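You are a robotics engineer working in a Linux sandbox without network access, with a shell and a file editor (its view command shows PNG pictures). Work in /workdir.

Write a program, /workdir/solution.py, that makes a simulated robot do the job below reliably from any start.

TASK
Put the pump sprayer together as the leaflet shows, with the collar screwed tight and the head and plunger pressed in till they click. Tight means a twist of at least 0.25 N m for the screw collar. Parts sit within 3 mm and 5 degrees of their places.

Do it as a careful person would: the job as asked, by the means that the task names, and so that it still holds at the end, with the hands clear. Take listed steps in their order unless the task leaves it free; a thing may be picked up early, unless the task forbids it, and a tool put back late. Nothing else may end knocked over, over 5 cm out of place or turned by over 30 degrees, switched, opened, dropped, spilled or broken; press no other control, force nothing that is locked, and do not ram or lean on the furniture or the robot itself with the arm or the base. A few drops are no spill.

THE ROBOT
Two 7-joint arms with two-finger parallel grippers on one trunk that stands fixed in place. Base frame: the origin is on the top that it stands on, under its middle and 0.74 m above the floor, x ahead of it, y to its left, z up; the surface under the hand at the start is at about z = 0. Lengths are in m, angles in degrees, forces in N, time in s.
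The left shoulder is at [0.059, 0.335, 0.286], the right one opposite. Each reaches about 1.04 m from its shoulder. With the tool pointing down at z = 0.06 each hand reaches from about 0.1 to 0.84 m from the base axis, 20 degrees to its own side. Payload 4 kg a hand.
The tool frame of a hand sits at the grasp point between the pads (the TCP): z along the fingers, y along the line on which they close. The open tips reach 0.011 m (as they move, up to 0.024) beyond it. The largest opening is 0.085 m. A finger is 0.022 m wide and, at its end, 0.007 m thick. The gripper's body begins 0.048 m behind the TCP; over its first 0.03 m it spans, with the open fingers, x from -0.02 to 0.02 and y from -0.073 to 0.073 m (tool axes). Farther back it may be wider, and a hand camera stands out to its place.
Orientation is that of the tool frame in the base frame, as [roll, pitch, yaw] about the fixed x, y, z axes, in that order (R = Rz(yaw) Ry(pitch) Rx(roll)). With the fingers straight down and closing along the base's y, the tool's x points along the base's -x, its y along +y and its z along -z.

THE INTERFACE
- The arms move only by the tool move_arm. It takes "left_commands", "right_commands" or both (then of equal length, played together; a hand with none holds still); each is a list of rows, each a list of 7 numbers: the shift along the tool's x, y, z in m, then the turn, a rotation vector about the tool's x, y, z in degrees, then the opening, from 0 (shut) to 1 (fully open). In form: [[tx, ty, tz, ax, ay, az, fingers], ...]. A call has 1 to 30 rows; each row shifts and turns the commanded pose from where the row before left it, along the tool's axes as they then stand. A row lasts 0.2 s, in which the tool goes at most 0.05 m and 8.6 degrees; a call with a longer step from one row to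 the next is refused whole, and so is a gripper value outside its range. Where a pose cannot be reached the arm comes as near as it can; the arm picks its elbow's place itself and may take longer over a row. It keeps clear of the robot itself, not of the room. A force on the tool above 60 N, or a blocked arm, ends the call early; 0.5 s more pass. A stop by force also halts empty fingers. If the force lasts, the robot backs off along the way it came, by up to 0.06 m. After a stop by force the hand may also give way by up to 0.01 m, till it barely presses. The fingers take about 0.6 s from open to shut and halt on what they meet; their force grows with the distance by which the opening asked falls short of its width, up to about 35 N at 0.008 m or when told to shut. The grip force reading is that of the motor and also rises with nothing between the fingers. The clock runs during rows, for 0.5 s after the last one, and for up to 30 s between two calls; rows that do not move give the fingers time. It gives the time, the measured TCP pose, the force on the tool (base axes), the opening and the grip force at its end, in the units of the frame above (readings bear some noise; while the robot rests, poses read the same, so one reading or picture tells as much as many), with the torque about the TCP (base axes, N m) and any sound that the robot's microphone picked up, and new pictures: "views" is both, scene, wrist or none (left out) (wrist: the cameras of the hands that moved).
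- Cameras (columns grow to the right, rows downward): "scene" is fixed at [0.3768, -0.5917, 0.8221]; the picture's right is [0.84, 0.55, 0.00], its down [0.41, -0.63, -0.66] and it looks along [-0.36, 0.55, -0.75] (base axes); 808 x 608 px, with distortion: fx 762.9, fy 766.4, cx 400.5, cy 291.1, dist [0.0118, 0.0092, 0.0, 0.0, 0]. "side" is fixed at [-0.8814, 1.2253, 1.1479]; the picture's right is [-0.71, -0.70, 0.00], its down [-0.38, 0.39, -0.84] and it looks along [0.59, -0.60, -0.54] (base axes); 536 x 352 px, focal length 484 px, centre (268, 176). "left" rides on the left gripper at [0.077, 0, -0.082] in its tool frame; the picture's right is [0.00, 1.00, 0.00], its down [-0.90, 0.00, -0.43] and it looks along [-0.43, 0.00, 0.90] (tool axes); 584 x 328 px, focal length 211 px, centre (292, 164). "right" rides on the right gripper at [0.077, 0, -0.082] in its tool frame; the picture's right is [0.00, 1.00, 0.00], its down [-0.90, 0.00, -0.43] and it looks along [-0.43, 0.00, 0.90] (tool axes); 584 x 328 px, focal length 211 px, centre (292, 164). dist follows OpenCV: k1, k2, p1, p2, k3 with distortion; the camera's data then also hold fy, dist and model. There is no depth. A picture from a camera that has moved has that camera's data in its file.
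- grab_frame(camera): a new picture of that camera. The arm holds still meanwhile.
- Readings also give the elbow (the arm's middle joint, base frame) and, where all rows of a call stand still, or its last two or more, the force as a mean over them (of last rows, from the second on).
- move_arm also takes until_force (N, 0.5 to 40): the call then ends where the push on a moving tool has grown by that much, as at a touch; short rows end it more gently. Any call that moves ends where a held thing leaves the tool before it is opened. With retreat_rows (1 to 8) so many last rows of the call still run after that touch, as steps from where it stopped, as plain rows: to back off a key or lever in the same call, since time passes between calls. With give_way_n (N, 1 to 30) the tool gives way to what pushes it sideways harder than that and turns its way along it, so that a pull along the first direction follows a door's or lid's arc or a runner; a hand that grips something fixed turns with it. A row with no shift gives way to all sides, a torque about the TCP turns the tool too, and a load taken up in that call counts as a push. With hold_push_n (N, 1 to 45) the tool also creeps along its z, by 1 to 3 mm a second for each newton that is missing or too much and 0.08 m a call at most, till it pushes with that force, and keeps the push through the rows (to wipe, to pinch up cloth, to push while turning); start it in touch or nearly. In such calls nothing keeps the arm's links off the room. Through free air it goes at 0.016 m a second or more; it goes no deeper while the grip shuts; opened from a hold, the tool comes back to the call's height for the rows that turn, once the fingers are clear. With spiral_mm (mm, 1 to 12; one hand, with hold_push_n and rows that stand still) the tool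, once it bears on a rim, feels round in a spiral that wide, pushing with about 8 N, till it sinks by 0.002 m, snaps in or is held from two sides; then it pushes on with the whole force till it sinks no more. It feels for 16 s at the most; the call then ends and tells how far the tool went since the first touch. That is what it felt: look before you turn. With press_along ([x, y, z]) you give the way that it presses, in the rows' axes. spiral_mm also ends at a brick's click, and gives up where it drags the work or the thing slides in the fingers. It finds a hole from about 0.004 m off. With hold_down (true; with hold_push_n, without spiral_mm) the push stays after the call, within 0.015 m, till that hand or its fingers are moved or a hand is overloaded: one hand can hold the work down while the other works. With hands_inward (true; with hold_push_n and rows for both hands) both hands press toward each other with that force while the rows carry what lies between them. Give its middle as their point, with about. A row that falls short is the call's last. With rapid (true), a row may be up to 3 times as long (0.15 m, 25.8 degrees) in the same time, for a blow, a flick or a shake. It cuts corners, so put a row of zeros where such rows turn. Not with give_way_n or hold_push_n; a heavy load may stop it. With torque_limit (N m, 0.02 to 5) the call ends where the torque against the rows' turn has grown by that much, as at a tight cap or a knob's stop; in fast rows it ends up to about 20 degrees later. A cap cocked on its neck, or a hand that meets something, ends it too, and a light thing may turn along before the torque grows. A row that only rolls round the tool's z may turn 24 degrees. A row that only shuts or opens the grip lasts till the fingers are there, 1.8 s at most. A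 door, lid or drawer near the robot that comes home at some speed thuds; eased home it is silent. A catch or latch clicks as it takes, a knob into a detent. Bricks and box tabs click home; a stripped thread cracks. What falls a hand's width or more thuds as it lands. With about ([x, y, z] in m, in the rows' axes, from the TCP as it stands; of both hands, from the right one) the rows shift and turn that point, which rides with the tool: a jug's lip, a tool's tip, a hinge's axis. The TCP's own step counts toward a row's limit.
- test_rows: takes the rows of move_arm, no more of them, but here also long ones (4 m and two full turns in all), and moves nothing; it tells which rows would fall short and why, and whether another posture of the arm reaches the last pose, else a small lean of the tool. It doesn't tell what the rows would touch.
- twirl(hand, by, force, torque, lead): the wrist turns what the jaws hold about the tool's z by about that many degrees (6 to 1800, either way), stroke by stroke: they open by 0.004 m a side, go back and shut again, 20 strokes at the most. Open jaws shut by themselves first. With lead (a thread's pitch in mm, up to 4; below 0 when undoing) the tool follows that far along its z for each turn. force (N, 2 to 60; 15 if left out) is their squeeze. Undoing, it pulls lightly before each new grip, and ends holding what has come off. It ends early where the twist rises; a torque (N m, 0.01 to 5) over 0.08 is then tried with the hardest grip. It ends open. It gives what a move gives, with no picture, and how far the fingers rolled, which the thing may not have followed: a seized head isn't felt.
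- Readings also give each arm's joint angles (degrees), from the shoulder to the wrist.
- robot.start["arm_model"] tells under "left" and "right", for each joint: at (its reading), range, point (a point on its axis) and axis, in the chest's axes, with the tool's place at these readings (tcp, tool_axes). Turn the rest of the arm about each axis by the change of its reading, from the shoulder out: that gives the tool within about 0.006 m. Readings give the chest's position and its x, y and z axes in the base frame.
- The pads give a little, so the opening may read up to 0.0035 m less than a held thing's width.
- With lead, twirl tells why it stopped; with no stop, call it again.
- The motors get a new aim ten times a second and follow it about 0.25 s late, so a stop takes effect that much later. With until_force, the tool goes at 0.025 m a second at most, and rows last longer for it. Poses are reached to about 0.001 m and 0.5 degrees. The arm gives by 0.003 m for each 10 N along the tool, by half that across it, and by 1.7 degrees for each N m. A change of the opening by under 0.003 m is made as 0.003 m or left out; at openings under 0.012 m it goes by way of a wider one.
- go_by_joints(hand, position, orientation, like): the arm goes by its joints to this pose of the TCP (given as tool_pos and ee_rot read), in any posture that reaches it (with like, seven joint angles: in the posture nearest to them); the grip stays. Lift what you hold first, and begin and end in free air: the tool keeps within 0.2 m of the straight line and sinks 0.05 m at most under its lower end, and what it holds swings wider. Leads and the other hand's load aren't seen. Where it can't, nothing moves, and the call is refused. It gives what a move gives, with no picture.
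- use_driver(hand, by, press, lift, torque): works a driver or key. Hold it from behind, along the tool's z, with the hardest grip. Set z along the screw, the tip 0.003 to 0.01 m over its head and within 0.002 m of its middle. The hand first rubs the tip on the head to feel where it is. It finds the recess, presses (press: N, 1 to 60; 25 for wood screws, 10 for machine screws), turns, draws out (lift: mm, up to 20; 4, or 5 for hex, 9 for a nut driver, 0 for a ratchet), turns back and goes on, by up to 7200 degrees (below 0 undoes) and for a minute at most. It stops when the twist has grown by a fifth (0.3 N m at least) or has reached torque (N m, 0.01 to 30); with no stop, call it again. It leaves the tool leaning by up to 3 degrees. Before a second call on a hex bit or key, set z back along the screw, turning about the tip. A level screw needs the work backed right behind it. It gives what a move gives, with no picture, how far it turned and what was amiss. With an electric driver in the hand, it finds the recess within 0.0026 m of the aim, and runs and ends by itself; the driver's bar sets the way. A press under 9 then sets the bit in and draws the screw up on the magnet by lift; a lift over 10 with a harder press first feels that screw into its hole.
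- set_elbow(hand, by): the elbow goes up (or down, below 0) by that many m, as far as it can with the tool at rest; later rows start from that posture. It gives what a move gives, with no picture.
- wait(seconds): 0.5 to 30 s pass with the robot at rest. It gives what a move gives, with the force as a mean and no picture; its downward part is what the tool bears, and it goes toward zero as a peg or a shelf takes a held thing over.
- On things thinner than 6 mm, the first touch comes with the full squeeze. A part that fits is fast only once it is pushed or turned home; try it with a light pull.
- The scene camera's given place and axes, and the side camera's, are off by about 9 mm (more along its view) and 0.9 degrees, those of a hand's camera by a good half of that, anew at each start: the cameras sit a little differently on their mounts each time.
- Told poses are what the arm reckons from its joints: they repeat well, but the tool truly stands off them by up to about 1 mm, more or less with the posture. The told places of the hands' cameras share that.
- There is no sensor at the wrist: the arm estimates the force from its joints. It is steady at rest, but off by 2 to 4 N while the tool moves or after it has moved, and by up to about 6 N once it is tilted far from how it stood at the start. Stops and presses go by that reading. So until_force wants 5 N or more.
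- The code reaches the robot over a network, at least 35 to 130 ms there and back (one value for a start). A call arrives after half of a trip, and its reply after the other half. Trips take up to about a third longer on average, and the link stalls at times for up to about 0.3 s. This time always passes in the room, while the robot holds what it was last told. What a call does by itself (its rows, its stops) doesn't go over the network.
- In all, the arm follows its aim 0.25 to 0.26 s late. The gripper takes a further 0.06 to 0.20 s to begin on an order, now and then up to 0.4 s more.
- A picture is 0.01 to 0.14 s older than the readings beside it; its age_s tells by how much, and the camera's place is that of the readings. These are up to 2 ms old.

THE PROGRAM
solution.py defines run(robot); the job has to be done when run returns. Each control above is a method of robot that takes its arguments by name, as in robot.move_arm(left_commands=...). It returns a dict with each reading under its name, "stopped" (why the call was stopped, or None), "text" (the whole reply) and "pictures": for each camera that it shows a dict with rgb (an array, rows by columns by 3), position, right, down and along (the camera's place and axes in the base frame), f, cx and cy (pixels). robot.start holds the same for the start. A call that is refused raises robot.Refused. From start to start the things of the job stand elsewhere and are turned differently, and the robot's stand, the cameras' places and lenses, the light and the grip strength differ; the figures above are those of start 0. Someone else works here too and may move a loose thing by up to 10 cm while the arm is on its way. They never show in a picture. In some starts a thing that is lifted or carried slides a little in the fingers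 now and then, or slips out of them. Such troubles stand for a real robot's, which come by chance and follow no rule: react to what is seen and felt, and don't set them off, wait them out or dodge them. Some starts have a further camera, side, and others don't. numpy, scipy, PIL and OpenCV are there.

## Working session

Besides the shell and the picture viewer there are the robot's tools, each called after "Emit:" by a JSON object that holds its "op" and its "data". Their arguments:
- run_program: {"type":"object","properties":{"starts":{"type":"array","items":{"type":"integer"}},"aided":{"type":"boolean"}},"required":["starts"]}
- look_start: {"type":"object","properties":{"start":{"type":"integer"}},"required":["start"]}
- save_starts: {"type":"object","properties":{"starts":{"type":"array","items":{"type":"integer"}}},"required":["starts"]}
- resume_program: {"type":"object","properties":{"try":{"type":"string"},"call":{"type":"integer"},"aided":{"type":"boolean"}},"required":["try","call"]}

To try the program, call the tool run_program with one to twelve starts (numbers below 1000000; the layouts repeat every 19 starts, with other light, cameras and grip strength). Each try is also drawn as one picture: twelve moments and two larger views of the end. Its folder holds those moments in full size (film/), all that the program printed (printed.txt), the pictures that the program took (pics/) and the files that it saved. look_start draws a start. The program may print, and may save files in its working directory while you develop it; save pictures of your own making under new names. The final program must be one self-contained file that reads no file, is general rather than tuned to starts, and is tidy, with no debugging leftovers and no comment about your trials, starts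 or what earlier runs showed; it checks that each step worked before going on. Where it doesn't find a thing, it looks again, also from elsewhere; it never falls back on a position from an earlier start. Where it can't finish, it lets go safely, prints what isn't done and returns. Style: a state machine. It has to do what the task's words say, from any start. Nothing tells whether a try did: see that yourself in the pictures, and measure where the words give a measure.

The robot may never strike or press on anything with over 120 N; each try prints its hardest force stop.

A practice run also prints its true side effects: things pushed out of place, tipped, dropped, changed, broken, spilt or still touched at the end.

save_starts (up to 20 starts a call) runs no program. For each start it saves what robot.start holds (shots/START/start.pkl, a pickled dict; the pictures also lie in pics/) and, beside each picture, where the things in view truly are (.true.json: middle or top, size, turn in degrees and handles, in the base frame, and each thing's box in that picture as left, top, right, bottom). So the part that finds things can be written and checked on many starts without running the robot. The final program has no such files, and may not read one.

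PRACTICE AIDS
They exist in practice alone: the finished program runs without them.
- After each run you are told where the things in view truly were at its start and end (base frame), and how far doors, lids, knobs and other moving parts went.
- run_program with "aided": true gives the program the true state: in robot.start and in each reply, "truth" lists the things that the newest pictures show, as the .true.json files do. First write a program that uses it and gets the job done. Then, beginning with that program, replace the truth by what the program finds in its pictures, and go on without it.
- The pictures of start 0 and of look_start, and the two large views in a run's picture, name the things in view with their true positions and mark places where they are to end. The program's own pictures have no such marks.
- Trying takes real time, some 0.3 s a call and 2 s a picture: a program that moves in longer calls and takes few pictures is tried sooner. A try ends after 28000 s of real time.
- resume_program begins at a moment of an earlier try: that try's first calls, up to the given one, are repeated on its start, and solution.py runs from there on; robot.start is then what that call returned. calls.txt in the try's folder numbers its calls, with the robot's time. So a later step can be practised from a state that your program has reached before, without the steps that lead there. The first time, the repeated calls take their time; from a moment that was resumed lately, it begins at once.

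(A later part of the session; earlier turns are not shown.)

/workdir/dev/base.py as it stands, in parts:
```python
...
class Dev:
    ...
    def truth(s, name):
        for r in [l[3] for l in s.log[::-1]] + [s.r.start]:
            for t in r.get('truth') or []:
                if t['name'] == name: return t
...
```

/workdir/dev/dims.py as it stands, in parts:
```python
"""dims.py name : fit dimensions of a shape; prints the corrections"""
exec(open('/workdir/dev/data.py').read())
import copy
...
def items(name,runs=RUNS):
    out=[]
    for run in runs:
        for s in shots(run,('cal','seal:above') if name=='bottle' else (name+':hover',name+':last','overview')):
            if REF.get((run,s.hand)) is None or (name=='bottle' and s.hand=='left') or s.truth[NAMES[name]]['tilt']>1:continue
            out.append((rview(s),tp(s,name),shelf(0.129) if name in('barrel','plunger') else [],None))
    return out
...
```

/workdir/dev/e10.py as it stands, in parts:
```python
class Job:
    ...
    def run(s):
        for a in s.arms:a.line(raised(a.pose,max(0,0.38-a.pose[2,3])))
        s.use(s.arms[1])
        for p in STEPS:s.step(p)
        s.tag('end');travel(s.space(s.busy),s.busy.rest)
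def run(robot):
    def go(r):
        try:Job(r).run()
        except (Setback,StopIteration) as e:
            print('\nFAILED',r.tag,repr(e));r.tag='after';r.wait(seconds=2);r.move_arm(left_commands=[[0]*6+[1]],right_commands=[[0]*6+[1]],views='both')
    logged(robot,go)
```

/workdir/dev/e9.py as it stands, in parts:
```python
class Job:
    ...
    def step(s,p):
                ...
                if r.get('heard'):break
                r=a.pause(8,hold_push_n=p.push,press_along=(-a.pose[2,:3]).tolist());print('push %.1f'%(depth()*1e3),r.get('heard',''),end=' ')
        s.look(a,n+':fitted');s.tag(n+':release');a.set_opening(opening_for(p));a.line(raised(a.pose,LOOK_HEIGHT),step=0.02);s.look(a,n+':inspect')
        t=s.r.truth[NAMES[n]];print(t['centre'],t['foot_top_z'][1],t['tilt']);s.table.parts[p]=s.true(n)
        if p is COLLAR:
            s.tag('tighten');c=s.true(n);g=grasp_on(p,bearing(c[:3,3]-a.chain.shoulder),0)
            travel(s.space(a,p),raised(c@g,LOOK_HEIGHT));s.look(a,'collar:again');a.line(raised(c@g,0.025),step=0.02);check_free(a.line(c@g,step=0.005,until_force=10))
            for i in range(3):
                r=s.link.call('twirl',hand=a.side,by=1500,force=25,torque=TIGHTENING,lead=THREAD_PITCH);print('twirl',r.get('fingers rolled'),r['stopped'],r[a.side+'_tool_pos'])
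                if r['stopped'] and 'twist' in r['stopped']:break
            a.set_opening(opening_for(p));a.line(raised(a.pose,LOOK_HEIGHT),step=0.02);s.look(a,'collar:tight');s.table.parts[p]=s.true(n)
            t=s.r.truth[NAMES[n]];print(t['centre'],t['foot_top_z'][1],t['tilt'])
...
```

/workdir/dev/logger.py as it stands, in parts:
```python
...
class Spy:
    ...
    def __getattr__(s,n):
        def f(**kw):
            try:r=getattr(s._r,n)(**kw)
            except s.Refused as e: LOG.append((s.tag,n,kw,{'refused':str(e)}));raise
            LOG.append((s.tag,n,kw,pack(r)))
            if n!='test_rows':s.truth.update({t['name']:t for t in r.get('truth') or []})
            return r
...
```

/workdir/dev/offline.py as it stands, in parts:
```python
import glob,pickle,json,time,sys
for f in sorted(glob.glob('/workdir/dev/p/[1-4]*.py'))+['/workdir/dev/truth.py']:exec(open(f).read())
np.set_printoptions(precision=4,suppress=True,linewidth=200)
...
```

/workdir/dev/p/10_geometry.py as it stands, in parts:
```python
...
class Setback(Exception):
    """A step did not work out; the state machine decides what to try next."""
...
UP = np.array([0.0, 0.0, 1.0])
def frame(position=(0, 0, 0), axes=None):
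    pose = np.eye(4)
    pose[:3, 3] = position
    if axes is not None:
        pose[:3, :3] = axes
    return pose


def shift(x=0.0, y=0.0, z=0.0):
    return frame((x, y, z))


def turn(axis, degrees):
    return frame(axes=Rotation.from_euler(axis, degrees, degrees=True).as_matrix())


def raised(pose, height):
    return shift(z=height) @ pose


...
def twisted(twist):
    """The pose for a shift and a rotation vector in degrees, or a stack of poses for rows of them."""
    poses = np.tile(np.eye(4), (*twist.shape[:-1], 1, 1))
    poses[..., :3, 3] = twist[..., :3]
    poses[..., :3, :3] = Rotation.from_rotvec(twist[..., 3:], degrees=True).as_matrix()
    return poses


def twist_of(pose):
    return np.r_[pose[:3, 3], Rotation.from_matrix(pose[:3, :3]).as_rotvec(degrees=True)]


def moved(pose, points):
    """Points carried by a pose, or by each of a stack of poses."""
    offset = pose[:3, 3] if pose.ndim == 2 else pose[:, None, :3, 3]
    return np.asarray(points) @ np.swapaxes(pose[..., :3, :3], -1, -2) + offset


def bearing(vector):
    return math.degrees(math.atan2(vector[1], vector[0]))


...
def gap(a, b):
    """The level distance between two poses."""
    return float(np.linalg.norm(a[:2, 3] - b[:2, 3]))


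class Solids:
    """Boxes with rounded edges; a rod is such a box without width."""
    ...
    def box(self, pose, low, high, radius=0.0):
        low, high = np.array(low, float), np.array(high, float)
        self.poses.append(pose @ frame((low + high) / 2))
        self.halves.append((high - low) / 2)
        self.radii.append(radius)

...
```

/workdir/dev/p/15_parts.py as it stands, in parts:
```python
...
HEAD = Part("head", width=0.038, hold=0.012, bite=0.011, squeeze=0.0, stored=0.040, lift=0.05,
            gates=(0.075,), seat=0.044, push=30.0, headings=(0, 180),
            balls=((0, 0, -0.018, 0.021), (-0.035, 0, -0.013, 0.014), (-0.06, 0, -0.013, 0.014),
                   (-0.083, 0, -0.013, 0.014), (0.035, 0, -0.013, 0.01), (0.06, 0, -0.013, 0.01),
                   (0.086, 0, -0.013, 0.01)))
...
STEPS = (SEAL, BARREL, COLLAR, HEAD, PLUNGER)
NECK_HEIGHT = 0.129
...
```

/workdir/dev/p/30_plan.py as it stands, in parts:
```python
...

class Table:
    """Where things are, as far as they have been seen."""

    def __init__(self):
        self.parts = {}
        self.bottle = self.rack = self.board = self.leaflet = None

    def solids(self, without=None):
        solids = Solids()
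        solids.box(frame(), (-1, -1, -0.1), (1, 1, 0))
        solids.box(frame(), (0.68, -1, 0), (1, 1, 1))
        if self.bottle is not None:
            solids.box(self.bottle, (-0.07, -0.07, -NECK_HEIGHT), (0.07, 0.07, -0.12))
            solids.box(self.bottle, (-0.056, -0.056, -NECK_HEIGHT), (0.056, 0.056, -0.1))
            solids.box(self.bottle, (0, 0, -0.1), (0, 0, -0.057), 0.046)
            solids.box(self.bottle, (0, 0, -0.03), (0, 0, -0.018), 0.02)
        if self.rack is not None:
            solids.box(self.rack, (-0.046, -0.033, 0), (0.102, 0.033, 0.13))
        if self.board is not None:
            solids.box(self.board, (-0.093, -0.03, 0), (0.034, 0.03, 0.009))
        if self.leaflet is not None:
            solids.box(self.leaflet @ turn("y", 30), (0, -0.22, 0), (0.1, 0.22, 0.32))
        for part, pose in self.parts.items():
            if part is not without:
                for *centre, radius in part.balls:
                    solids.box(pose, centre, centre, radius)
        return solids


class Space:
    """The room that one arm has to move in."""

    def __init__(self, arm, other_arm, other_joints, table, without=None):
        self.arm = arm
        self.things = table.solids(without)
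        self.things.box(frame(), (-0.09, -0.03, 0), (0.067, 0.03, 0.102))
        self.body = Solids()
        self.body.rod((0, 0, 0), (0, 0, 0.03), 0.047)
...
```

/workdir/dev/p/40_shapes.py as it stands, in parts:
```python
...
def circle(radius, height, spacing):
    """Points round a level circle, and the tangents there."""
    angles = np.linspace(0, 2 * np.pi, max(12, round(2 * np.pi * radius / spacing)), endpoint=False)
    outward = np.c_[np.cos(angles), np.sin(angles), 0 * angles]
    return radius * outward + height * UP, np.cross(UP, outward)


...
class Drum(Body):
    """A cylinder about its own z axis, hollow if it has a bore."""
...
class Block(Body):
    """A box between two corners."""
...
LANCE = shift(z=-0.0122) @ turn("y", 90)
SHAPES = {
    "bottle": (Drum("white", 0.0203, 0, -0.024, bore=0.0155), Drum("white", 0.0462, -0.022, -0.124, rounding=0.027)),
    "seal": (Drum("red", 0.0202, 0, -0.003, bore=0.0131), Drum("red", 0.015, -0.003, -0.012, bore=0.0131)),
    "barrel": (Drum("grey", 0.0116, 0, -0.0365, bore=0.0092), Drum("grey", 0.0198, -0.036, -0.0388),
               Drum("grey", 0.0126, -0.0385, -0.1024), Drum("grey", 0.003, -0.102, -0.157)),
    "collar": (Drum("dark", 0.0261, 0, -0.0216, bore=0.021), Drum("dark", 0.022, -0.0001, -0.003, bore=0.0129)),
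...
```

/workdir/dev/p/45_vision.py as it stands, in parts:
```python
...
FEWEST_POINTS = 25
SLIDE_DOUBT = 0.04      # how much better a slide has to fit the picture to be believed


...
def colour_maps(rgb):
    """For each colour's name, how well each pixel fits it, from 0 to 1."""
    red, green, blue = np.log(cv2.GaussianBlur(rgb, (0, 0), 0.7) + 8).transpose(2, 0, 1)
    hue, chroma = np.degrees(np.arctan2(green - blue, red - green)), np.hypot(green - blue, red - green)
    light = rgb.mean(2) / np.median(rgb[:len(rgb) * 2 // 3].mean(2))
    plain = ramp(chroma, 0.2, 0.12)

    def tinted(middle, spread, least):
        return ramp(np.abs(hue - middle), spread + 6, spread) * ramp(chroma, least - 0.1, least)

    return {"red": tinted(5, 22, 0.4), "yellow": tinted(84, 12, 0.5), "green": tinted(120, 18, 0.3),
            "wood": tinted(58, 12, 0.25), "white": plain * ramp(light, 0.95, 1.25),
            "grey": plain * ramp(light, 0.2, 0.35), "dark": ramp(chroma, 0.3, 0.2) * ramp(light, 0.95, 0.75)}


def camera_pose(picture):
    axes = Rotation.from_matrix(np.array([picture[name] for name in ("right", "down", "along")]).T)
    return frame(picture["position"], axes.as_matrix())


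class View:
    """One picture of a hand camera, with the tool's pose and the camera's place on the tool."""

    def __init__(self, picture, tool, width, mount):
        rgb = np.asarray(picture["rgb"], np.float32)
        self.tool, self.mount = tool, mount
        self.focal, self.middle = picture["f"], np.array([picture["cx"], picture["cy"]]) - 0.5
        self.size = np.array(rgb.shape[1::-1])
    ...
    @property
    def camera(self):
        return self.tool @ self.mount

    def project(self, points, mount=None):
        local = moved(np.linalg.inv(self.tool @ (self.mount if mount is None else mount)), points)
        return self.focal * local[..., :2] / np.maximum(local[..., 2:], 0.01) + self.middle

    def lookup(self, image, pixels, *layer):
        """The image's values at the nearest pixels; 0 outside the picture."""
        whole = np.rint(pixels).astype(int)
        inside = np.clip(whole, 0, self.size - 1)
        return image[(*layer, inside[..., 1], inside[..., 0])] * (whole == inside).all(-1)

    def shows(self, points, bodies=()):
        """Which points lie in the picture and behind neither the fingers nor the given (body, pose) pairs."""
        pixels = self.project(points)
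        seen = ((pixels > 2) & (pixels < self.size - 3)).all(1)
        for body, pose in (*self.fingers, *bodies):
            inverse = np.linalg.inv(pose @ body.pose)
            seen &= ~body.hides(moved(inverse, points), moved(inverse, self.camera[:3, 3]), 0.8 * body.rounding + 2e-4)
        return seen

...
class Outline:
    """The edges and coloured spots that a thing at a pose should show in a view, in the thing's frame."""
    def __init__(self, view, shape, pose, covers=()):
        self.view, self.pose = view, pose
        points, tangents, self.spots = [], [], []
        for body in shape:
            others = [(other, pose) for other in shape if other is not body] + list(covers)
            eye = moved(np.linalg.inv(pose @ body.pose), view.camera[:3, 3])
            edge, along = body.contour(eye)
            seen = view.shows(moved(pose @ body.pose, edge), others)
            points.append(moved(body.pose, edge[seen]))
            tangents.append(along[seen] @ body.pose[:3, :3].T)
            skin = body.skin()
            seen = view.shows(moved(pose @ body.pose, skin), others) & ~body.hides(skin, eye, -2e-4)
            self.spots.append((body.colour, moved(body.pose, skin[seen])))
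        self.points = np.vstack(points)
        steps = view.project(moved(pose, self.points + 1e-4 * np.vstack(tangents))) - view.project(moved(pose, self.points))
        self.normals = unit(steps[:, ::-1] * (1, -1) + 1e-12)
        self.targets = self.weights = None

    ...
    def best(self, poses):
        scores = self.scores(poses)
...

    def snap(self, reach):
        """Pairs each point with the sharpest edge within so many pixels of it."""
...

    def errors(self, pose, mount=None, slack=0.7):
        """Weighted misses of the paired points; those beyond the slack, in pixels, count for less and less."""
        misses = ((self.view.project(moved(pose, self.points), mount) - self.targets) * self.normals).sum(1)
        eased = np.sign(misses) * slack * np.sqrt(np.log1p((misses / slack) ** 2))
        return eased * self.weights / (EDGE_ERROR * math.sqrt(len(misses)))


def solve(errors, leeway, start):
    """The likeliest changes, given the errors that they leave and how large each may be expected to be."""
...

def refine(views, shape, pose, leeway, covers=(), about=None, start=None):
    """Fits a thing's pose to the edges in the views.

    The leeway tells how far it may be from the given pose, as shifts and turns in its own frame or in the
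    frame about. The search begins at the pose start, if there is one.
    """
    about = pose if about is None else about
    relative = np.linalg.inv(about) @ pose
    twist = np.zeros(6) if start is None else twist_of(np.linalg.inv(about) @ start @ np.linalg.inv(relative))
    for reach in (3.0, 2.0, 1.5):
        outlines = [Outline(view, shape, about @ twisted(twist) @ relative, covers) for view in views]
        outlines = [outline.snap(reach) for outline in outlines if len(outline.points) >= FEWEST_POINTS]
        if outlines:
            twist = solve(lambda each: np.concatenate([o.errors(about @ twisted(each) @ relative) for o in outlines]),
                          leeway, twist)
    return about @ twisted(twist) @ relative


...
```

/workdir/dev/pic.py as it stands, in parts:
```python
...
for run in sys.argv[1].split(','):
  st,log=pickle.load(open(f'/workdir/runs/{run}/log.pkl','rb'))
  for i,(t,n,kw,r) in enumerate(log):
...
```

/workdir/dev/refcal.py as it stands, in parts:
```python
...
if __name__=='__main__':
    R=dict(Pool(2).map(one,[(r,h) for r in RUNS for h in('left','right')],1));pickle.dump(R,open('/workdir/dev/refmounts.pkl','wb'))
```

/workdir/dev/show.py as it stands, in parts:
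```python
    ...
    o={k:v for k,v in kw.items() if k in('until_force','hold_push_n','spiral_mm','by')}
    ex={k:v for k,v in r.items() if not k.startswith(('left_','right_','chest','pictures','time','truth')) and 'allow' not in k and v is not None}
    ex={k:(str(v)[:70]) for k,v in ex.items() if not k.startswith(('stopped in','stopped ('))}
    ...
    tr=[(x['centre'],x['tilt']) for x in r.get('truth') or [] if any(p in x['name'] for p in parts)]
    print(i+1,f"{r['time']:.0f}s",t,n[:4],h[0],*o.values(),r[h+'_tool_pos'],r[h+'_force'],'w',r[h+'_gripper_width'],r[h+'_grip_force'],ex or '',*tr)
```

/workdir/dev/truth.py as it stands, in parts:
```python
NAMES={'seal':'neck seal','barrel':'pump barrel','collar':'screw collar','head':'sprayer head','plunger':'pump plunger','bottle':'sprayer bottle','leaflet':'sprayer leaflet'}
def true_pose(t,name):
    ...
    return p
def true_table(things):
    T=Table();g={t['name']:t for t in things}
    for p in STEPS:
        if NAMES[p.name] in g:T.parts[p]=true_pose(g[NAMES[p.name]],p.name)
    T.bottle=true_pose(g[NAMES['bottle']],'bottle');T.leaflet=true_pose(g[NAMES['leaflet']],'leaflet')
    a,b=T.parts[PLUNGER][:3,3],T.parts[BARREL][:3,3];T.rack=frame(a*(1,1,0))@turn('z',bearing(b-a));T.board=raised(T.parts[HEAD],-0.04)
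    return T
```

View /workdir/v/a.png

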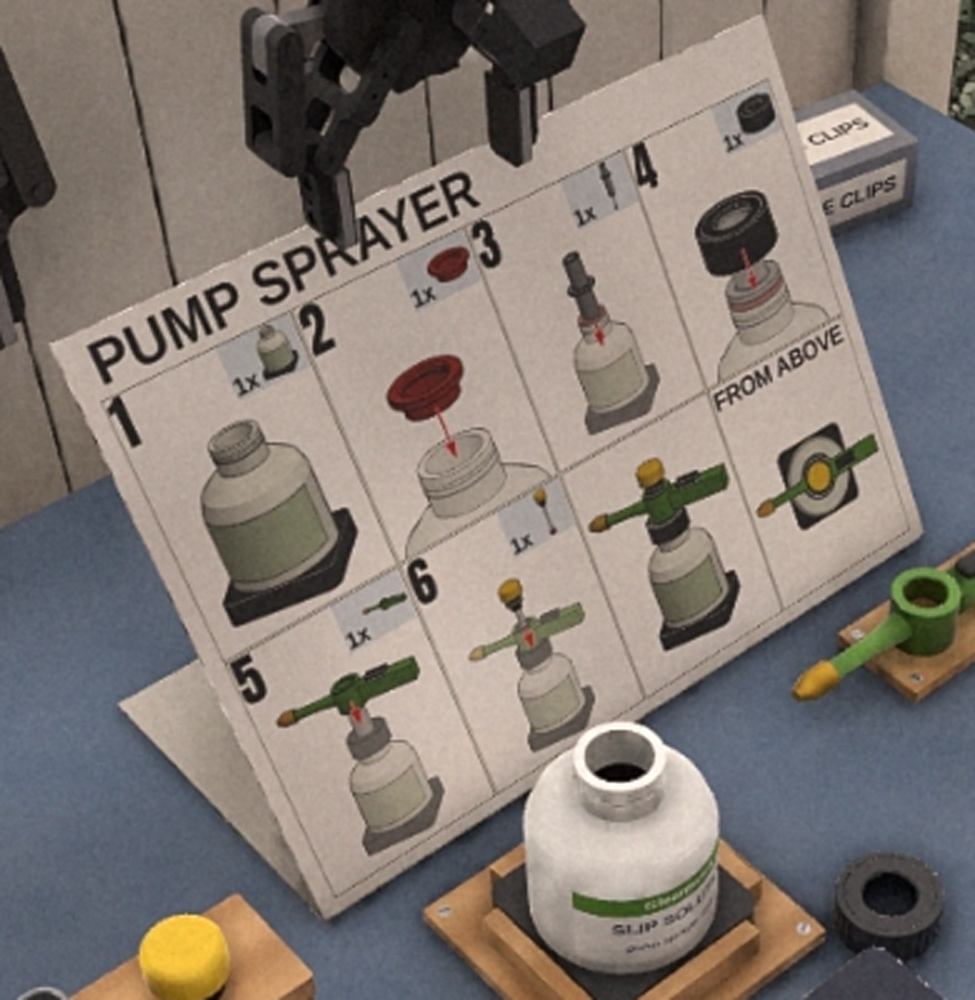

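```bash
cd /workdir; cp -r dev/p dev/p_old; python - <<'E'
import re
p='dev/p/45_vision.py';s=open(p).read()
s=s.replace('''def camera_pose(picture):
    axes = Rotation.from_matrix(np.array([picture[name] for name in ("right", "down", "along")]).T)
    return frame(picture["position"], axes.as_matrix())


class View:
    """One picture of a hand camera, with the tool's pose and the camera's place on the tool."""

    def __init__(self, picture, tool, width, mount):
        rgb = np.asarray(picture["rgb"], np.float32)
        self.tool, self.mount = tool, mount
''','''class Camera:
    """A hand camera's place on the tool, and the gains that make the brightest things in a picture white."""

    def __init__(self, picture, tool):
        axes = Rotation.from_matrix(np.array([picture[name] for name in ("right", "down", "along")]).T)
        self.mount = self.told_mount = np.linalg.inv(tool) @ frame(picture["position"], axes.as_matrix())
        pixels = picture["rgb"][picture["rgb"].max(2) < 250]
        white = pixels[pixels.min(1) >= np.percentile(pixels.min(1), 95)].mean(0)
        self.gains = white.mean() / white


class View:
    """One picture of a hand camera, taken with the tool at a known pose."""

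    def __init__(self, picture, camera, tool, width):
        rgb = (picture["rgb"] * camera.gains).astype(np.float32)
        self.camera, self.tool = camera, tool
''')
s=s.replace('''    def camera(self):
        return self.tool @ self.mount

    def project(self, points, mount=None):
        local = moved(np.linalg.inv(self.tool @ (self.mount if mount is None else mount)), points)
''','''    def eye(self):
        return moved(self.tool, self.camera.mount[:3, 3])

    def project(self, points):
        local = moved(np.linalg.inv(self.tool @ self.camera.mount), points)
''')
s=s.replace('self.camera[:3, 3]','self.eye').replace('view.camera[:3, 3]','view.eye')
s=s.replace('def errors(self, pose, mount=None, slack=0.7)','def errors(self, pose, slack=0.7)').replace('moved(pose, self.points), mount)','moved(pose, self.points))')
s=s.replace('''tinted(5, 22, 0.4), "yellow": tinted(84, 12, 0.5), "green": tinted(120, 18, 0.3),
            "wood": tinted(58, 12, 0.25)''','''tinted(4, 20, 0.4), "yellow": tinted(80, 12, 0.45), "green": tinted(118, 18, 0.3),
            "wood": tinted(54, 14, 0.25)''')
s=s[:s.index('def refine(')]+'''def refine(views, shape, pose, about, leeway, covers=(), start=None):
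    """Fits a thing's pose to the edges in the views.

    The leeway tells how far it may be from the given pose, as shifts and turns in the frame about.
    The search begins at the pose start, if there is one.
    """
    relative = np.linalg.inv(about) @ pose
    twist = np.zeros(6) if start is None else twist_of(np.linalg.inv(about) @ start @ np.linalg.inv(relative))
    for reach in (3.0, 2.0, 1.5):
        outlines = [Outline(view, shape, about @ twisted(twist) @ relative, covers) for view in views]
        outlines = [outline.snap(reach) for outline in outlines if len(outline.points) >= FEWEST_POINTS]
        if outlines:
            twist = solve(lambda each: np.concatenate([o.errors(about @ twisted(each) @ relative) for o in outlines]),
                          leeway, twist)
    return about @ twisted(twist) @ relative


def score(view, shape, pose, covers=()):
    return Outline(view, shape, pose, covers).scores(pose[None])[0]


def grid(*spans):
    """Poses on a grid; each span is the twist's index, how far it goes either way and its step."""
    ticks = [[0.0]] * 6
    for index, reach, step in spans:
        ticks[index] = np.arange(-round(reach / step), round(reach / step) + 1) * step
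    return twisted(np.stack(np.meshgrid(*ticks), -1).reshape(-1, 6))


def scan(view, shape, pose, about, moves, covers=()):
    """The best of many moves of a thing, made in the frame about, as (score, pose)."""
    return Outline(view, shape, pose, covers).best(about @ moves @ (np.linalg.inv(about) @ pose))


def follow(view, shape, pose, about, stages, leeway, covers=()):
    """Scans the stages' moves one after another and then fits the edges; gives (score, pose)."""
    start = pose
    for moves in stages:
        start = scan(view, shape, start, about, moves, covers)[1]
    pose = refine([view], shape, pose, about, leeway, covers, start)
    return score(view, shape, pose, covers), pose


def highest(options):
    return max(options, key=lambda option: option[0], default=(0.0, None))
'''
s=s.replace("SLIDE_DOUBT = 0.04      # how much better a slide has to fit the picture to be believed\n","")
open(p,'w').write(s)

p='dev/p/40_shapes.py';s=open(p).read()
s=s.replace('''(Drum("grey", 0.0116, 0, -0.0365, bore=0.0092), Drum("grey", 0.0198, -0.036, -0.0388),
               Drum("grey", 0.0126, -0.0385, -0.1024), Drum("grey", 0.003, -0.102, -0.157))''','''(Drum("grey", 0.0115, 0, -0.0365, bore=0.0091), Drum("grey", 0.0198, -0.0362, -0.0384),
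               Drum("grey", 0.0126, -0.038, -0.102), Drum("grey", 0.003, -0.102, -0.157))''')
s=s.replace('''SHAPES = {
''','''SHAPES = {
    "leaflet": (Block("white", (0, -0.212, 0), (0.003, 0.212, 0.305), pose=turn("y", 30)),),
    "rack": (Block("wood", (-0.046, -0.033, 0), (0.102, 0.033, 0.129)),),
    "nest": (Block("wood", (-0.07, -0.07, -0.129), (0.07, 0.07, -0.121)),),
''')
open(p,'w').write(s)

p='dev/p/30_plan.py';s=open(p).read()
a=s.index('class Table');b=s.index('class Space')
s=s[:a]+'''class Table(dict):
    """The poses of the things that have been seen, by name."""

    def covers(self, without):
        """The bodies that may hide a thing from a camera, each with its pose."""
        return [(body, pose) for name, pose in self.items() if name != without for body in SHAPES.get(name, ())]

    def solids(self, without=None):
        solids = Solids()
        solids.box(frame(), (-1, -1, -0.1), (1, 1, 0))
        solids.box(frame(), (0.68, -1, 0), (1, 1, 1))
        if "bottle" in self:
            solids.box(self["bottle"], (0, 0, -0.1), (0, 0, -0.057), 0.046)
            solids.box(self["bottle"], (0, 0, -0.03), (0, 0, -0.018), 0.02)
        if "nest" in self:
            solids.box(self["nest"], (-0.07, -0.07, -NECK_HEIGHT), (0.07, 0.07, -0.12))
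            solids.box(self["nest"], (-0.056, -0.056, -NECK_HEIGHT), (0.056, 0.056, -0.1))
        if "rack" in self:
            solids.box(self["rack"], (-0.046, -0.033, 0), (0.102, 0.033, 0.13))
        if "board" in self:
            solids.box(self["board"], (-0.093, -0.03, 0), (0.034, 0.03, 0.009))
        if "leaflet" in self:
            solids.box(self["leaflet"] @ turn("y", 30), (0, -0.22, 0), (0.1, 0.22, 0.32))
        for part in STEPS:
            if part.name in self and part is not without:
                for *centre, radius in part.balls:
                    solids.box(self[part.name], centre, centre, radius)
        return solids


'''+s[b:]
open(p,'w').write(s)
E
cat > dev/p/50_finding.py <<'E'


# ---------------------------------------------------------------- finding things

SEEN = 0.3              # the score from which a thing counts as seen
SLIDE_DOUBT = 0.04      # how much better a slide has to fit the picture to be believed
CELL = 0.04
CELLS = np.stack(np.meshgrid(np.arange(-0.08, 0.62, CELL), np.arange(-0.6, 0.62, CELL), [0.0]), -1).reshape(-1, 3)


def has_heading(name, pose):
    """Whether a thing at this pose looks different once it is turned about the vertical."""
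    return name == "head" or abs(pose[2, 2]) < 0.99


def level_moves(view, name, pose, reach):
    step = 1.3 * np.linalg.norm(pose[:3, 3] - view.eye) / view.focal
    return grid((0, reach, step), (1, reach, step), (5, 10 * has_heading(name, pose), 2.5))


def locate(view, name, pose, reach, covers):
    """A thing within reach of where it is expected, at the same height; gives (score, pose)."""
    leeway = (0.02, 0.02, 0, 0, 0, 10 * has_heading(name, pose))
    return follow(view, SHAPES[name], pose, frame(pose[:3, 3]), [level_moves(view, name, pose, reach)], leeway, covers)


def search(view, name, stance, covers):
    """A thing anywhere on the table, given how it would stand or lie at the origin; gives (score, pose)."""
    shape, cells = SHAPES[name], CELLS + stance[:3, 3]
    points = (cells[:, None] + grid((0, 0.018, 0.0045), (1, 0.018, 0.0045))[:, :3, 3]).reshape(-1, 3)
    tint = view.lookup(view.colours[shape[0].colour], view.project(points))
    tint[tint > 0] *= view.shows(points[tint > 0] + 0.005 * UP, covers)
    found = []
    for cell in cells[tint.reshape(len(cells), -1).mean(1) > 0.02]:
        for heading in range(0, 360, 20) if has_heading(name, stance) else (0,):
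            pose = frame(cell) @ turn("z", heading) @ frame(axes=stance[:3, :3])
            found.append(scan(view, shape, pose, frame(cell), level_moves(view, name, pose, CELL / 2), covers))
    found.sort(key=lambda option: -option[0])
    return highest(locate(view, name, pose, 0.006, covers) for fit, pose in found[:3] if fit > SEEN / 3)


def find_leaflet(views):
    """The leaflet, by the step from the table to the white sheet at its lower corners; gives (score, pose)."""
    sheet = SHAPES["leaflet"][0]
    half = sheet.high[1]

    def fits(poses, margin):
        pairs = [((0, y, margin), (0, y, -margin)) for y in np.linspace(-0.19, 0.19, 12)]
        pairs += [((0, side * (half - margin), z), (0, side * (half + margin), z))
                  for side in (-1, 1) for z in (0.03, 0.07, 0.11, 0.15)]
        inside, outside = (moved(poses @ sheet.pose, points) for points in zip(*pairs))
        steps = [view.lookup(view.colours["white"], view.project(inside))
                 * (1 - view.lookup(view.colours["white"], view.project(outside))) for view in views]
        return np.mean(steps, axis=(0, 2))

    pose = shift(x=0.4)
    for step, spans in ((0.012, (0.24, 0.3, 45)), (0.004, (0.02, 0.04, 6))):
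        poses = pose @ grid((0, spans[0], step), (1, spans[1], step), (5, spans[2], 250 * step))
        scores = fits(poses, 1.2 * step)
        pose = poses[scores.argmax()]
    return scores.max(), pose


def find_nest(views, bottle, covers):
    """The square nest under the bottle. Its x axis is the side, to the left of the label, where the nozzle goes."""
    turns = [frame(bottle[:3, 3]) @ turn("z", heading) for heading in range(45, 135, 2)]
    fit, pose = highest((np.mean([score(view, SHAPES["nest"], each, covers) for view in views]), each) for each in turns)
    return fit, refine(views, SHAPES["nest"], pose, pose, (0, 0, 0, 0, 0, 3), covers)


def calibrate(views, table, names):
    """Fits the camera's place on the tool together with the places of the named things; gives the latter."""
    camera, poses = views[0].camera, [table[name] for name in names]
    leeway = np.ravel([(0.003, 0.003, 0.007, 0.35, 0.35, 0.35)]
                      + [(0.02, 0.02, 0, 0, 0, 3 * (name == "head")) for name in names])
    changes = np.zeros(len(leeway))

    def adopt(values):
        mount, *moves = twisted(values.reshape(-1, 6))
        camera.mount = camera.told_mount @ mount
        return [pose @ move for pose, move in zip(poses, moves)]

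    for reach in (0.024, 0.004):
        outlines, places = [], adopt(changes)
        for view, (index, name) in itertools.product(views, enumerate(names)):
            fit, pose = locate(view, name, places[index], reach, table.covers(name))
            if fit > SEEN:
                outlines.append((index, Outline(view, SHAPES[name], pose, table.covers(name)).snap(1.5)))
        if len(outlines) < 2 * len(views):
            raise Setback("too little was recognised to calibrate the camera")

        def errors(values, slack):
            trial = adopt(values)
            return np.concatenate([outline.errors(trial[index], slack) for index, outline in outlines])

        for slack in (4.0, 0.7):
            changes = solve(lambda values: errors(values, slack), leeway, changes)
    return dict(zip(names, adopt(changes)))


def track(view, part, grip):
    """Where a held part sits after any slide between the fingers, as (score, pose in the tool frame)."""
    shape, held = SHAPES[part.name], view.tool @ grip
    about = view.tool @ frame(moved(grip, (0, 0, -part.hold)))
    spin = 2.0 if part is HEAD else 0.0
    fit, still = follow(view, shape, held, about, [], (4e-4, 3e-4, 3e-4, 0.3, 0.3, spin / 4))
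    shifts, tilts = grid((0, 0.015, 7e-4), (2, 0.03, 7e-4)), grid((3, 9, 0.4), (4, 16, 0.4))
    slid = [follow(view, shape, held, about, stages, (0.003, 5e-4, 0.01, 1.5, 1.5, spin))
            for stages in ((shifts, tilts), (tilts, shifts), (grid((5, 7 * spin, 0.5)), grid((2, 0.03, 5e-4)), tilts))]
    fit, pose = highest([(fit + SLIDE_DOUBT, still), *slid])
    return fit, np.linalg.inv(view.tool) @ pose
E
cat > dev/data.py <<'E'
import glob,pickle,sys,time,os
os.environ['OMP_NUM_THREADS']='1'
for f in sorted(glob.glob('/workdir/dev/p/[1-5]*.py'))+['/workdir/dev/truth.py']:exec(open(f).read())
sys.path.insert(0,'/workdir/dev');from mont import mont
from multiprocessing import Pool
np.set_printoptions(precision=4,suppress=True,linewidth=220)
RUNS=sorted(os.path.basename(os.path.dirname(f)) for f in glob.glob('/workdir/runs/01[26]_*/log.pkl'))
def toolpose(r,h): return frame(r[h+'_tool_pos'],Rotation.from_euler('xyz',r[h+'_ee_rot'],degrees=True).as_matrix())
def dec(p): return {**p,'rgb':cv2.imdecode(np.frombuffer(p['png'],np.uint8),1)}
class Shot: pass
def shots(run,tags=('',),hand=None):
    st,log=pickle.load(open(f'/workdir/runs/{run}/log.pkl','rb'));out=[];truth={t['name']:t for t in st.get('truth') or []};cams={}
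    for i,(t,n,kw,r) in enumerate(log):
        if n!='test_rows':truth={**truth,**{x['name']:x for x in r.get('truth') or []}}
        for h,p in (r.get('pictures') or {}).items():
            if h in('left','right') and h not in cams:
                cams[h]=Camera(dec(p),toolpose(r,h))
            if h in('left','right') and any(x in t for x in tags) and hand in(None,h):
                s=Shot();s.run=run;s.i=i+1;s.tag=t;s.hand=h;s.pic=dec(p);s.tool=toolpose(r,h);s.width=r[h+'_gripper_width'];s.truth=truth;s.r=r;s.start=st;s.cam=cams[h];out.append(s)
    return out
def view(s,mount=None):
    if mount is not None:s.cam.mount=mount
    v=View(s.pic,s.cam,s.tool,s.width);v.s=s;return v
def tp(s,name): return true_pose(s.truth[NAMES[name]],name)
def draw(v,items,k=3,crop=None,label=''):
    im=cv2.resize(v.s.pic['rgb'][...,::-1],None,fx=k,fy=k,interpolation=cv2.INTER_CUBIC);allp=[]
    for o in items:
        px=v.project(moved(o.pose,o.points));allp.append(px)
        for p in px:cv2.circle(im,tuple(np.rint(((p+0.5)*k-0.5)*16).astype(int)),10 if k>2 else 6,(255,255,0),-1,cv2.LINE_AA,4)
    if crop:
        a=np.vstack(allp) if len(np.vstack(allp)) else np.array([[292,164.]]);c=(a.min(0)+a.max(0))/2;w,h=crop if isinstance(crop,tuple) else (crop,crop)
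        x0=int(np.clip(c[0]-w/2,0,584-w));y0=int(np.clip(c[1]-h/2,0,328-h));im=im[int(y0*k):int((y0+h)*k),int(x0*k):int((x0+w)*k)].copy()
    cv2.putText(im,f"s{v.s.run.split('start')[1]} {v.s.i} {label}",(3,13),0,0.45,(0,255,255),1,cv2.LINE_AA);return im
REF=pickle.load(open('/workdir/dev/refmounts.pkl','rb')) if os.path.exists('/workdir/dev/refmounts.pkl') else {}
def rview(s): return view(s,REF[s.run,s.hand])
def shelf(z): return [(Block('wood',(-1,-1,-0.05),(1,1,z)),frame())]
E
python - <<'E'
s=open('/workdir/dev/truth.py').read()
s=s[:s.index('def true_table')]+'''def true_table(things):
    T=Table();g={t['name']:t for t in things}
    for n in NAMES:
        if NAMES[n] in g:T[n]=true_pose(g[NAMES[n]],n)
    T['nest']=T['bottle']
    a,b=T['plunger'][:3,3],T['barrel'][:3,3];T['rack']=frame(a*(1,1,0))@turn('z',bearing(b-a));T['board']=raised(T['head'],-0.04)
    return T
'''
open('/workdir/dev/truth.py','w').write(s)
E
cat > dev/t_search.py <<'E'
exec(open('/workdir/dev/data.py').read())
def one(run):
    S=shots(run,('overview','cal'),'right')[:4];V=[view(s) for s in S];s=S[0];o=[]
    t=time.time();f,L=find_leaflet(V);T=tp(s,'leaflet');e=twist_of(np.linalg.inv(T)@L)
    o.append('leaf %.2f %3.0f %3.0f %4.1f t%.0f'%(f,e[0]*1e3,e[1]*1e3,e[5],time.time()-t))
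    for n,h in [('bottle',0.129)]+[(p.name,p.stored) for p in STEPS]:
        t=time.time();cv=Table(leaflet=L).covers(n)*(n!='bottle')+(shelf(0.129) if n in('barrel','plunger') else [])
        f,p=search(V[0],n,shift(z=h),cv)
        o.append('%s %.2f %3.0f t%.0f'%(n[:3],f,gap(p,tp(s,n))*1e3 if p is not None else -1,time.time()-t))
    return run[9:].ljust(3)+' | '.join(o)
if __name__=='__main__':
    for r in Pool(2).imap(one,RUNS):print(r)
E
export OMP_NUM_THREADS=1; time python dev/t_search.py
```

```text
0  leaf 0.34 -10  10 -1.0 t1 | bot 0.63  10 t1 | sea 0.99  14 t0 | bar 0.50 474 t2 | col 0.95   9 t1 | hea 0.72  10 t4 | plu 0.52  10 t0
1  leaf 0.60   2   3 -0.0 t1 | bot 0.81   3 t1 | sea 0.97   2 t0 | bar 0.62 272 t2 | col 0.95   4 t1 | hea 0.71   3 t4 | plu 0.79   3 t0
11 leaf 0.61  -2   3 -1.0 t1 | bot 0.78   2 t1 | sea 0.99   2 t0 | bar 0.65   0 t2 | col 0.73   3 t1 | hea 0.74   2 t4 | plu 0.79   1 t0
12 leaf 0.57  -3  -1  0.0 t1 | bot 0.55   3 t1 | sea 0.94   1 t0 | bar 0.55   3 t2 | col 0.92   0 t1 | hea 0.70   2 t4 | plu 0.69   3 t0
13 leaf 0.39  -9   3 -0.0 t1 | bot 0.75   7 t1 | sea 0.96  10 t0 | bar 0.59 272 t2 | col 0.87   7 t1 | hea 0.72   6 t3 | plu 0.81   9 t0
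2  leaf 0.45   6   2  1.0 t1 | bot 0.67   1 t1 | sea 0.97   2 t0 | bar 0.62 247 t2 | col 0.90   5 t1 | hea 0.67  10 t4 | plu 0.70   5 t0
3  leaf 0.33   9   3 -0.0 t1 | bot 0.77   8 t1 | sea 1.00  10 t0 | bar 0.79  13 t2 | col 0.83  10 t1 | hea 0.70  14 t4 | plu 0.72  12 t0
4  leaf 0.33   3  -4 -2.0 t1 | bot 0.76  10 t1 | sea 1.00  10 t0 | bar 0.70 570 t2 | col 0.90  13 t1 | hea 0.71  11 t5 | plu 0.75   9 t0
6  leaf 0.55  -3   1  1.0 t1 | bot 0.83   3 t1 | sea 0.90   3 t0 | bar 0.63 268 t2 | col 0.89   2 t1 | hea 0.64   2 t4 | plu 0.78   4 t0
7  leaf 0.47  -0   2 -0.0 t1 | bot 0.81   1 t1 | sea 1.00   2 t0 | bar 0.67   2 t2 | col 0.88   4 t1 | hea 0.75   2 t4 | plu 0.72   2 t0
8  leaf 0.58  -4  -3  0.0 t1 | bot 0.61   3 t1 | sea 1.00   4 t0 | bar 0.58 273 t2 | col 0.92   3 t1 | hea 0.66   5 t3 | plu 0.57   5 t0
9  leaf 0.35   2  -6  2.0 t1 | bot 0.74   3 t1 | sea 0.84   6 t0 | bar 0.74   7 t1 | col 0.83   3 t1 | hea 0.76   7 t4 | plu 0.97   6 t0
15 leaf 0.40   5   0  0.0 t1 | bot 0.72  10 t1 | sea 1.00  10 t0 | bar 0.60 258 t2 | col 0.89  12 t1 | hea 0.72  12 t4 | plu 0.88   8 t0
16 leaf 0.38  -3  13 -3.0 t1 | bot 0.79   7 t1 | sea 0.93   1 t0 | bar 0.67 265 t2 | col 0.88  12 t1 | hea 0.63  14 t3 | plu 0.78   6 t0
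17 leaf 0.32  -3  -7 -1.0 t1 | bot 0.77   6 t1 | sea 1.00  13 t0 | bar 0.67 266 t2 | col 0.85   4 t1 | hea 0.65   2 t3 | plu 0.74  16 t0
18 leaf 0.40  -5   3  0.0 t1 | bot 0.77   3 t1 | sea 0.98   4 t0 | bar 0.60   3 t2 | col 0.93   4 t1 | hea 0.74   4 t3 | plu 0.83   3 t0
19 leaf 0.41  -6   6  0.0 t1 | bot 0.89   8 t1 | sea 1.00   9 t0 | bar 0.57 271 t2 | col 0.91   7 t1 | hea 0.66   8 t4 | plu 0.76   9 t0
24 leaf 0.60  -1   2 -1.0 t1 | bot 0.80   2 t1 | sea 0.94   3 t0 | bar 0.65 281 t2 | col 0.79   1 t1 | hea 0.69   3 t3 | plu 0.74   5 t0
26 leaf 0.42  -0   2 -0.0 t1 | bot 0.80   3 t1 | sea 0.97   3 t0 | bar 0.61   2 t2 | col 0.83   2 t1 | hea 0.74   3 t3 | plu 0.80   2 t0
27 leaf 0.41  -4   5 -1.0 t1 | bot 0.82   6 t1 | sea 1.00   7 t0 | bar 0.73 266 t2 | col 0.87   6 t1 | hea 0.66   4 t4 | plu 0.75   7 t0
30 leaf 0.47   6   3  0.0 t1 | bot 0.77   6 t1 | sea 0.98   8 t0 | bar 0.90 578 t2 | col 0.76   7 t1 | hea 0.74   8 t5 | plu 0.78   9 t0
33 leaf 0.60   0  -1  0.0 t1 | bot 0.62   5 t1 | sea 0.87   8 t0 | bar 0.60   6 t2 | col 0.79   8 t1 | hea 0.69   4 t4 | plu 0.76   5 t0
46 leaf 0.56   0   1  0.0 t1 | bot 0.63   4 t1 | sea 1.00   3 t0 | bar 0.73   5 t2 | col 0.95   3 t1 | hea 0.73   5 t4 | plu 0.74   5 t0
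49 leaf 0.54   2   3  0.0 t1 | bot 0.79   2 t1 | sea 0.98   4 t0 | bar 0.67   5 t2 | col 0.77   1 t1 | hea 0.78   2 t4 | plu 0.76   5 t0
real	1m43.800s
user	3m21.262s
sys	0m2.834s
```

```bash
cd /workdir; cat > /tmp/ex.py <<'E'
exec(open('/workdir/dev/data.py').read())
for run in RUNS[1:24:4]:
    S=shots(run,('',),'right');o=[]
    for s in S:
        rgb=s.pic['rgb'].astype(float);o.append('%3.0f/%2.0f'%(np.median(rgb[:218].mean(2)),np.median(rgb[300:325,110:130].mean(2)) if s.width>0.06 else np.median(rgb[322:327,230:350].mean(2))))
    print(run[9:],' '.join(o))
print([s.tag for s in S])
E
python /tmp/ex.py
```

```text
1 120/37 114/39 134/46 122/45 123/43 122/40 114/38 115/26 111/30 112/34 119/39 130/46 116/39 130/27 114/31 108/32 123/36 115/33 137/42 126/34 126/40
2 129/50 135/52 131/40 140/52 128/44 131/41 126/51 128/39 121/41 105/56 123/67 120/72 120/75 134/37 125/147 116/131 120/81 124/135 129/151 134/146 129/169
7 123/40 135/46 123/35 130/42 120/36 118/34 132/46 130/25 114/21 112/20 114/24 106/26 108/65 113/72 114/41 115/43 121/25 134/129 136/134 122/70 130/91 124/115 126/87 134/147
16 120/36 111/36 111/36 126/47 119/41 114/36 109/35 107/11 108/11 118/27 107/23 119/25 112/22 110/22  99/23 111/25 102/23 112/26 110/25 116/26 115/29
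24 115/32 109/32 100/31 111/38 106/34 107/31 117/34 105/23 111/24 114/27  99/26 103/29 101/20 102/21  99/23 109/26 114/33 109/23 117/22 112/20 110/24 109/25 107/23 112/24
33 152/44 141/43 126/37 123/41 130/42 129/36 131/38 123/19 122/21 128/38 112/32 126/41 123/40 134/22 131/29 131/28 133/28 139/29 131/32 142/33 132/33
['overview', 'cal', 'cal', 'cal', 'cal', 'cal', 'cal', 'seal:hover', 'seal:last', 'seal:gripped', 'seal:lifted', 'seal:above', 'seal:fitted', 'seal:inspect', 'barrel:hover', 'barrel:last', 'barrel:gripped', 'barrel:lifted', 'barrel:above', 'barrel:fitted', 'barrel:inspect']
```

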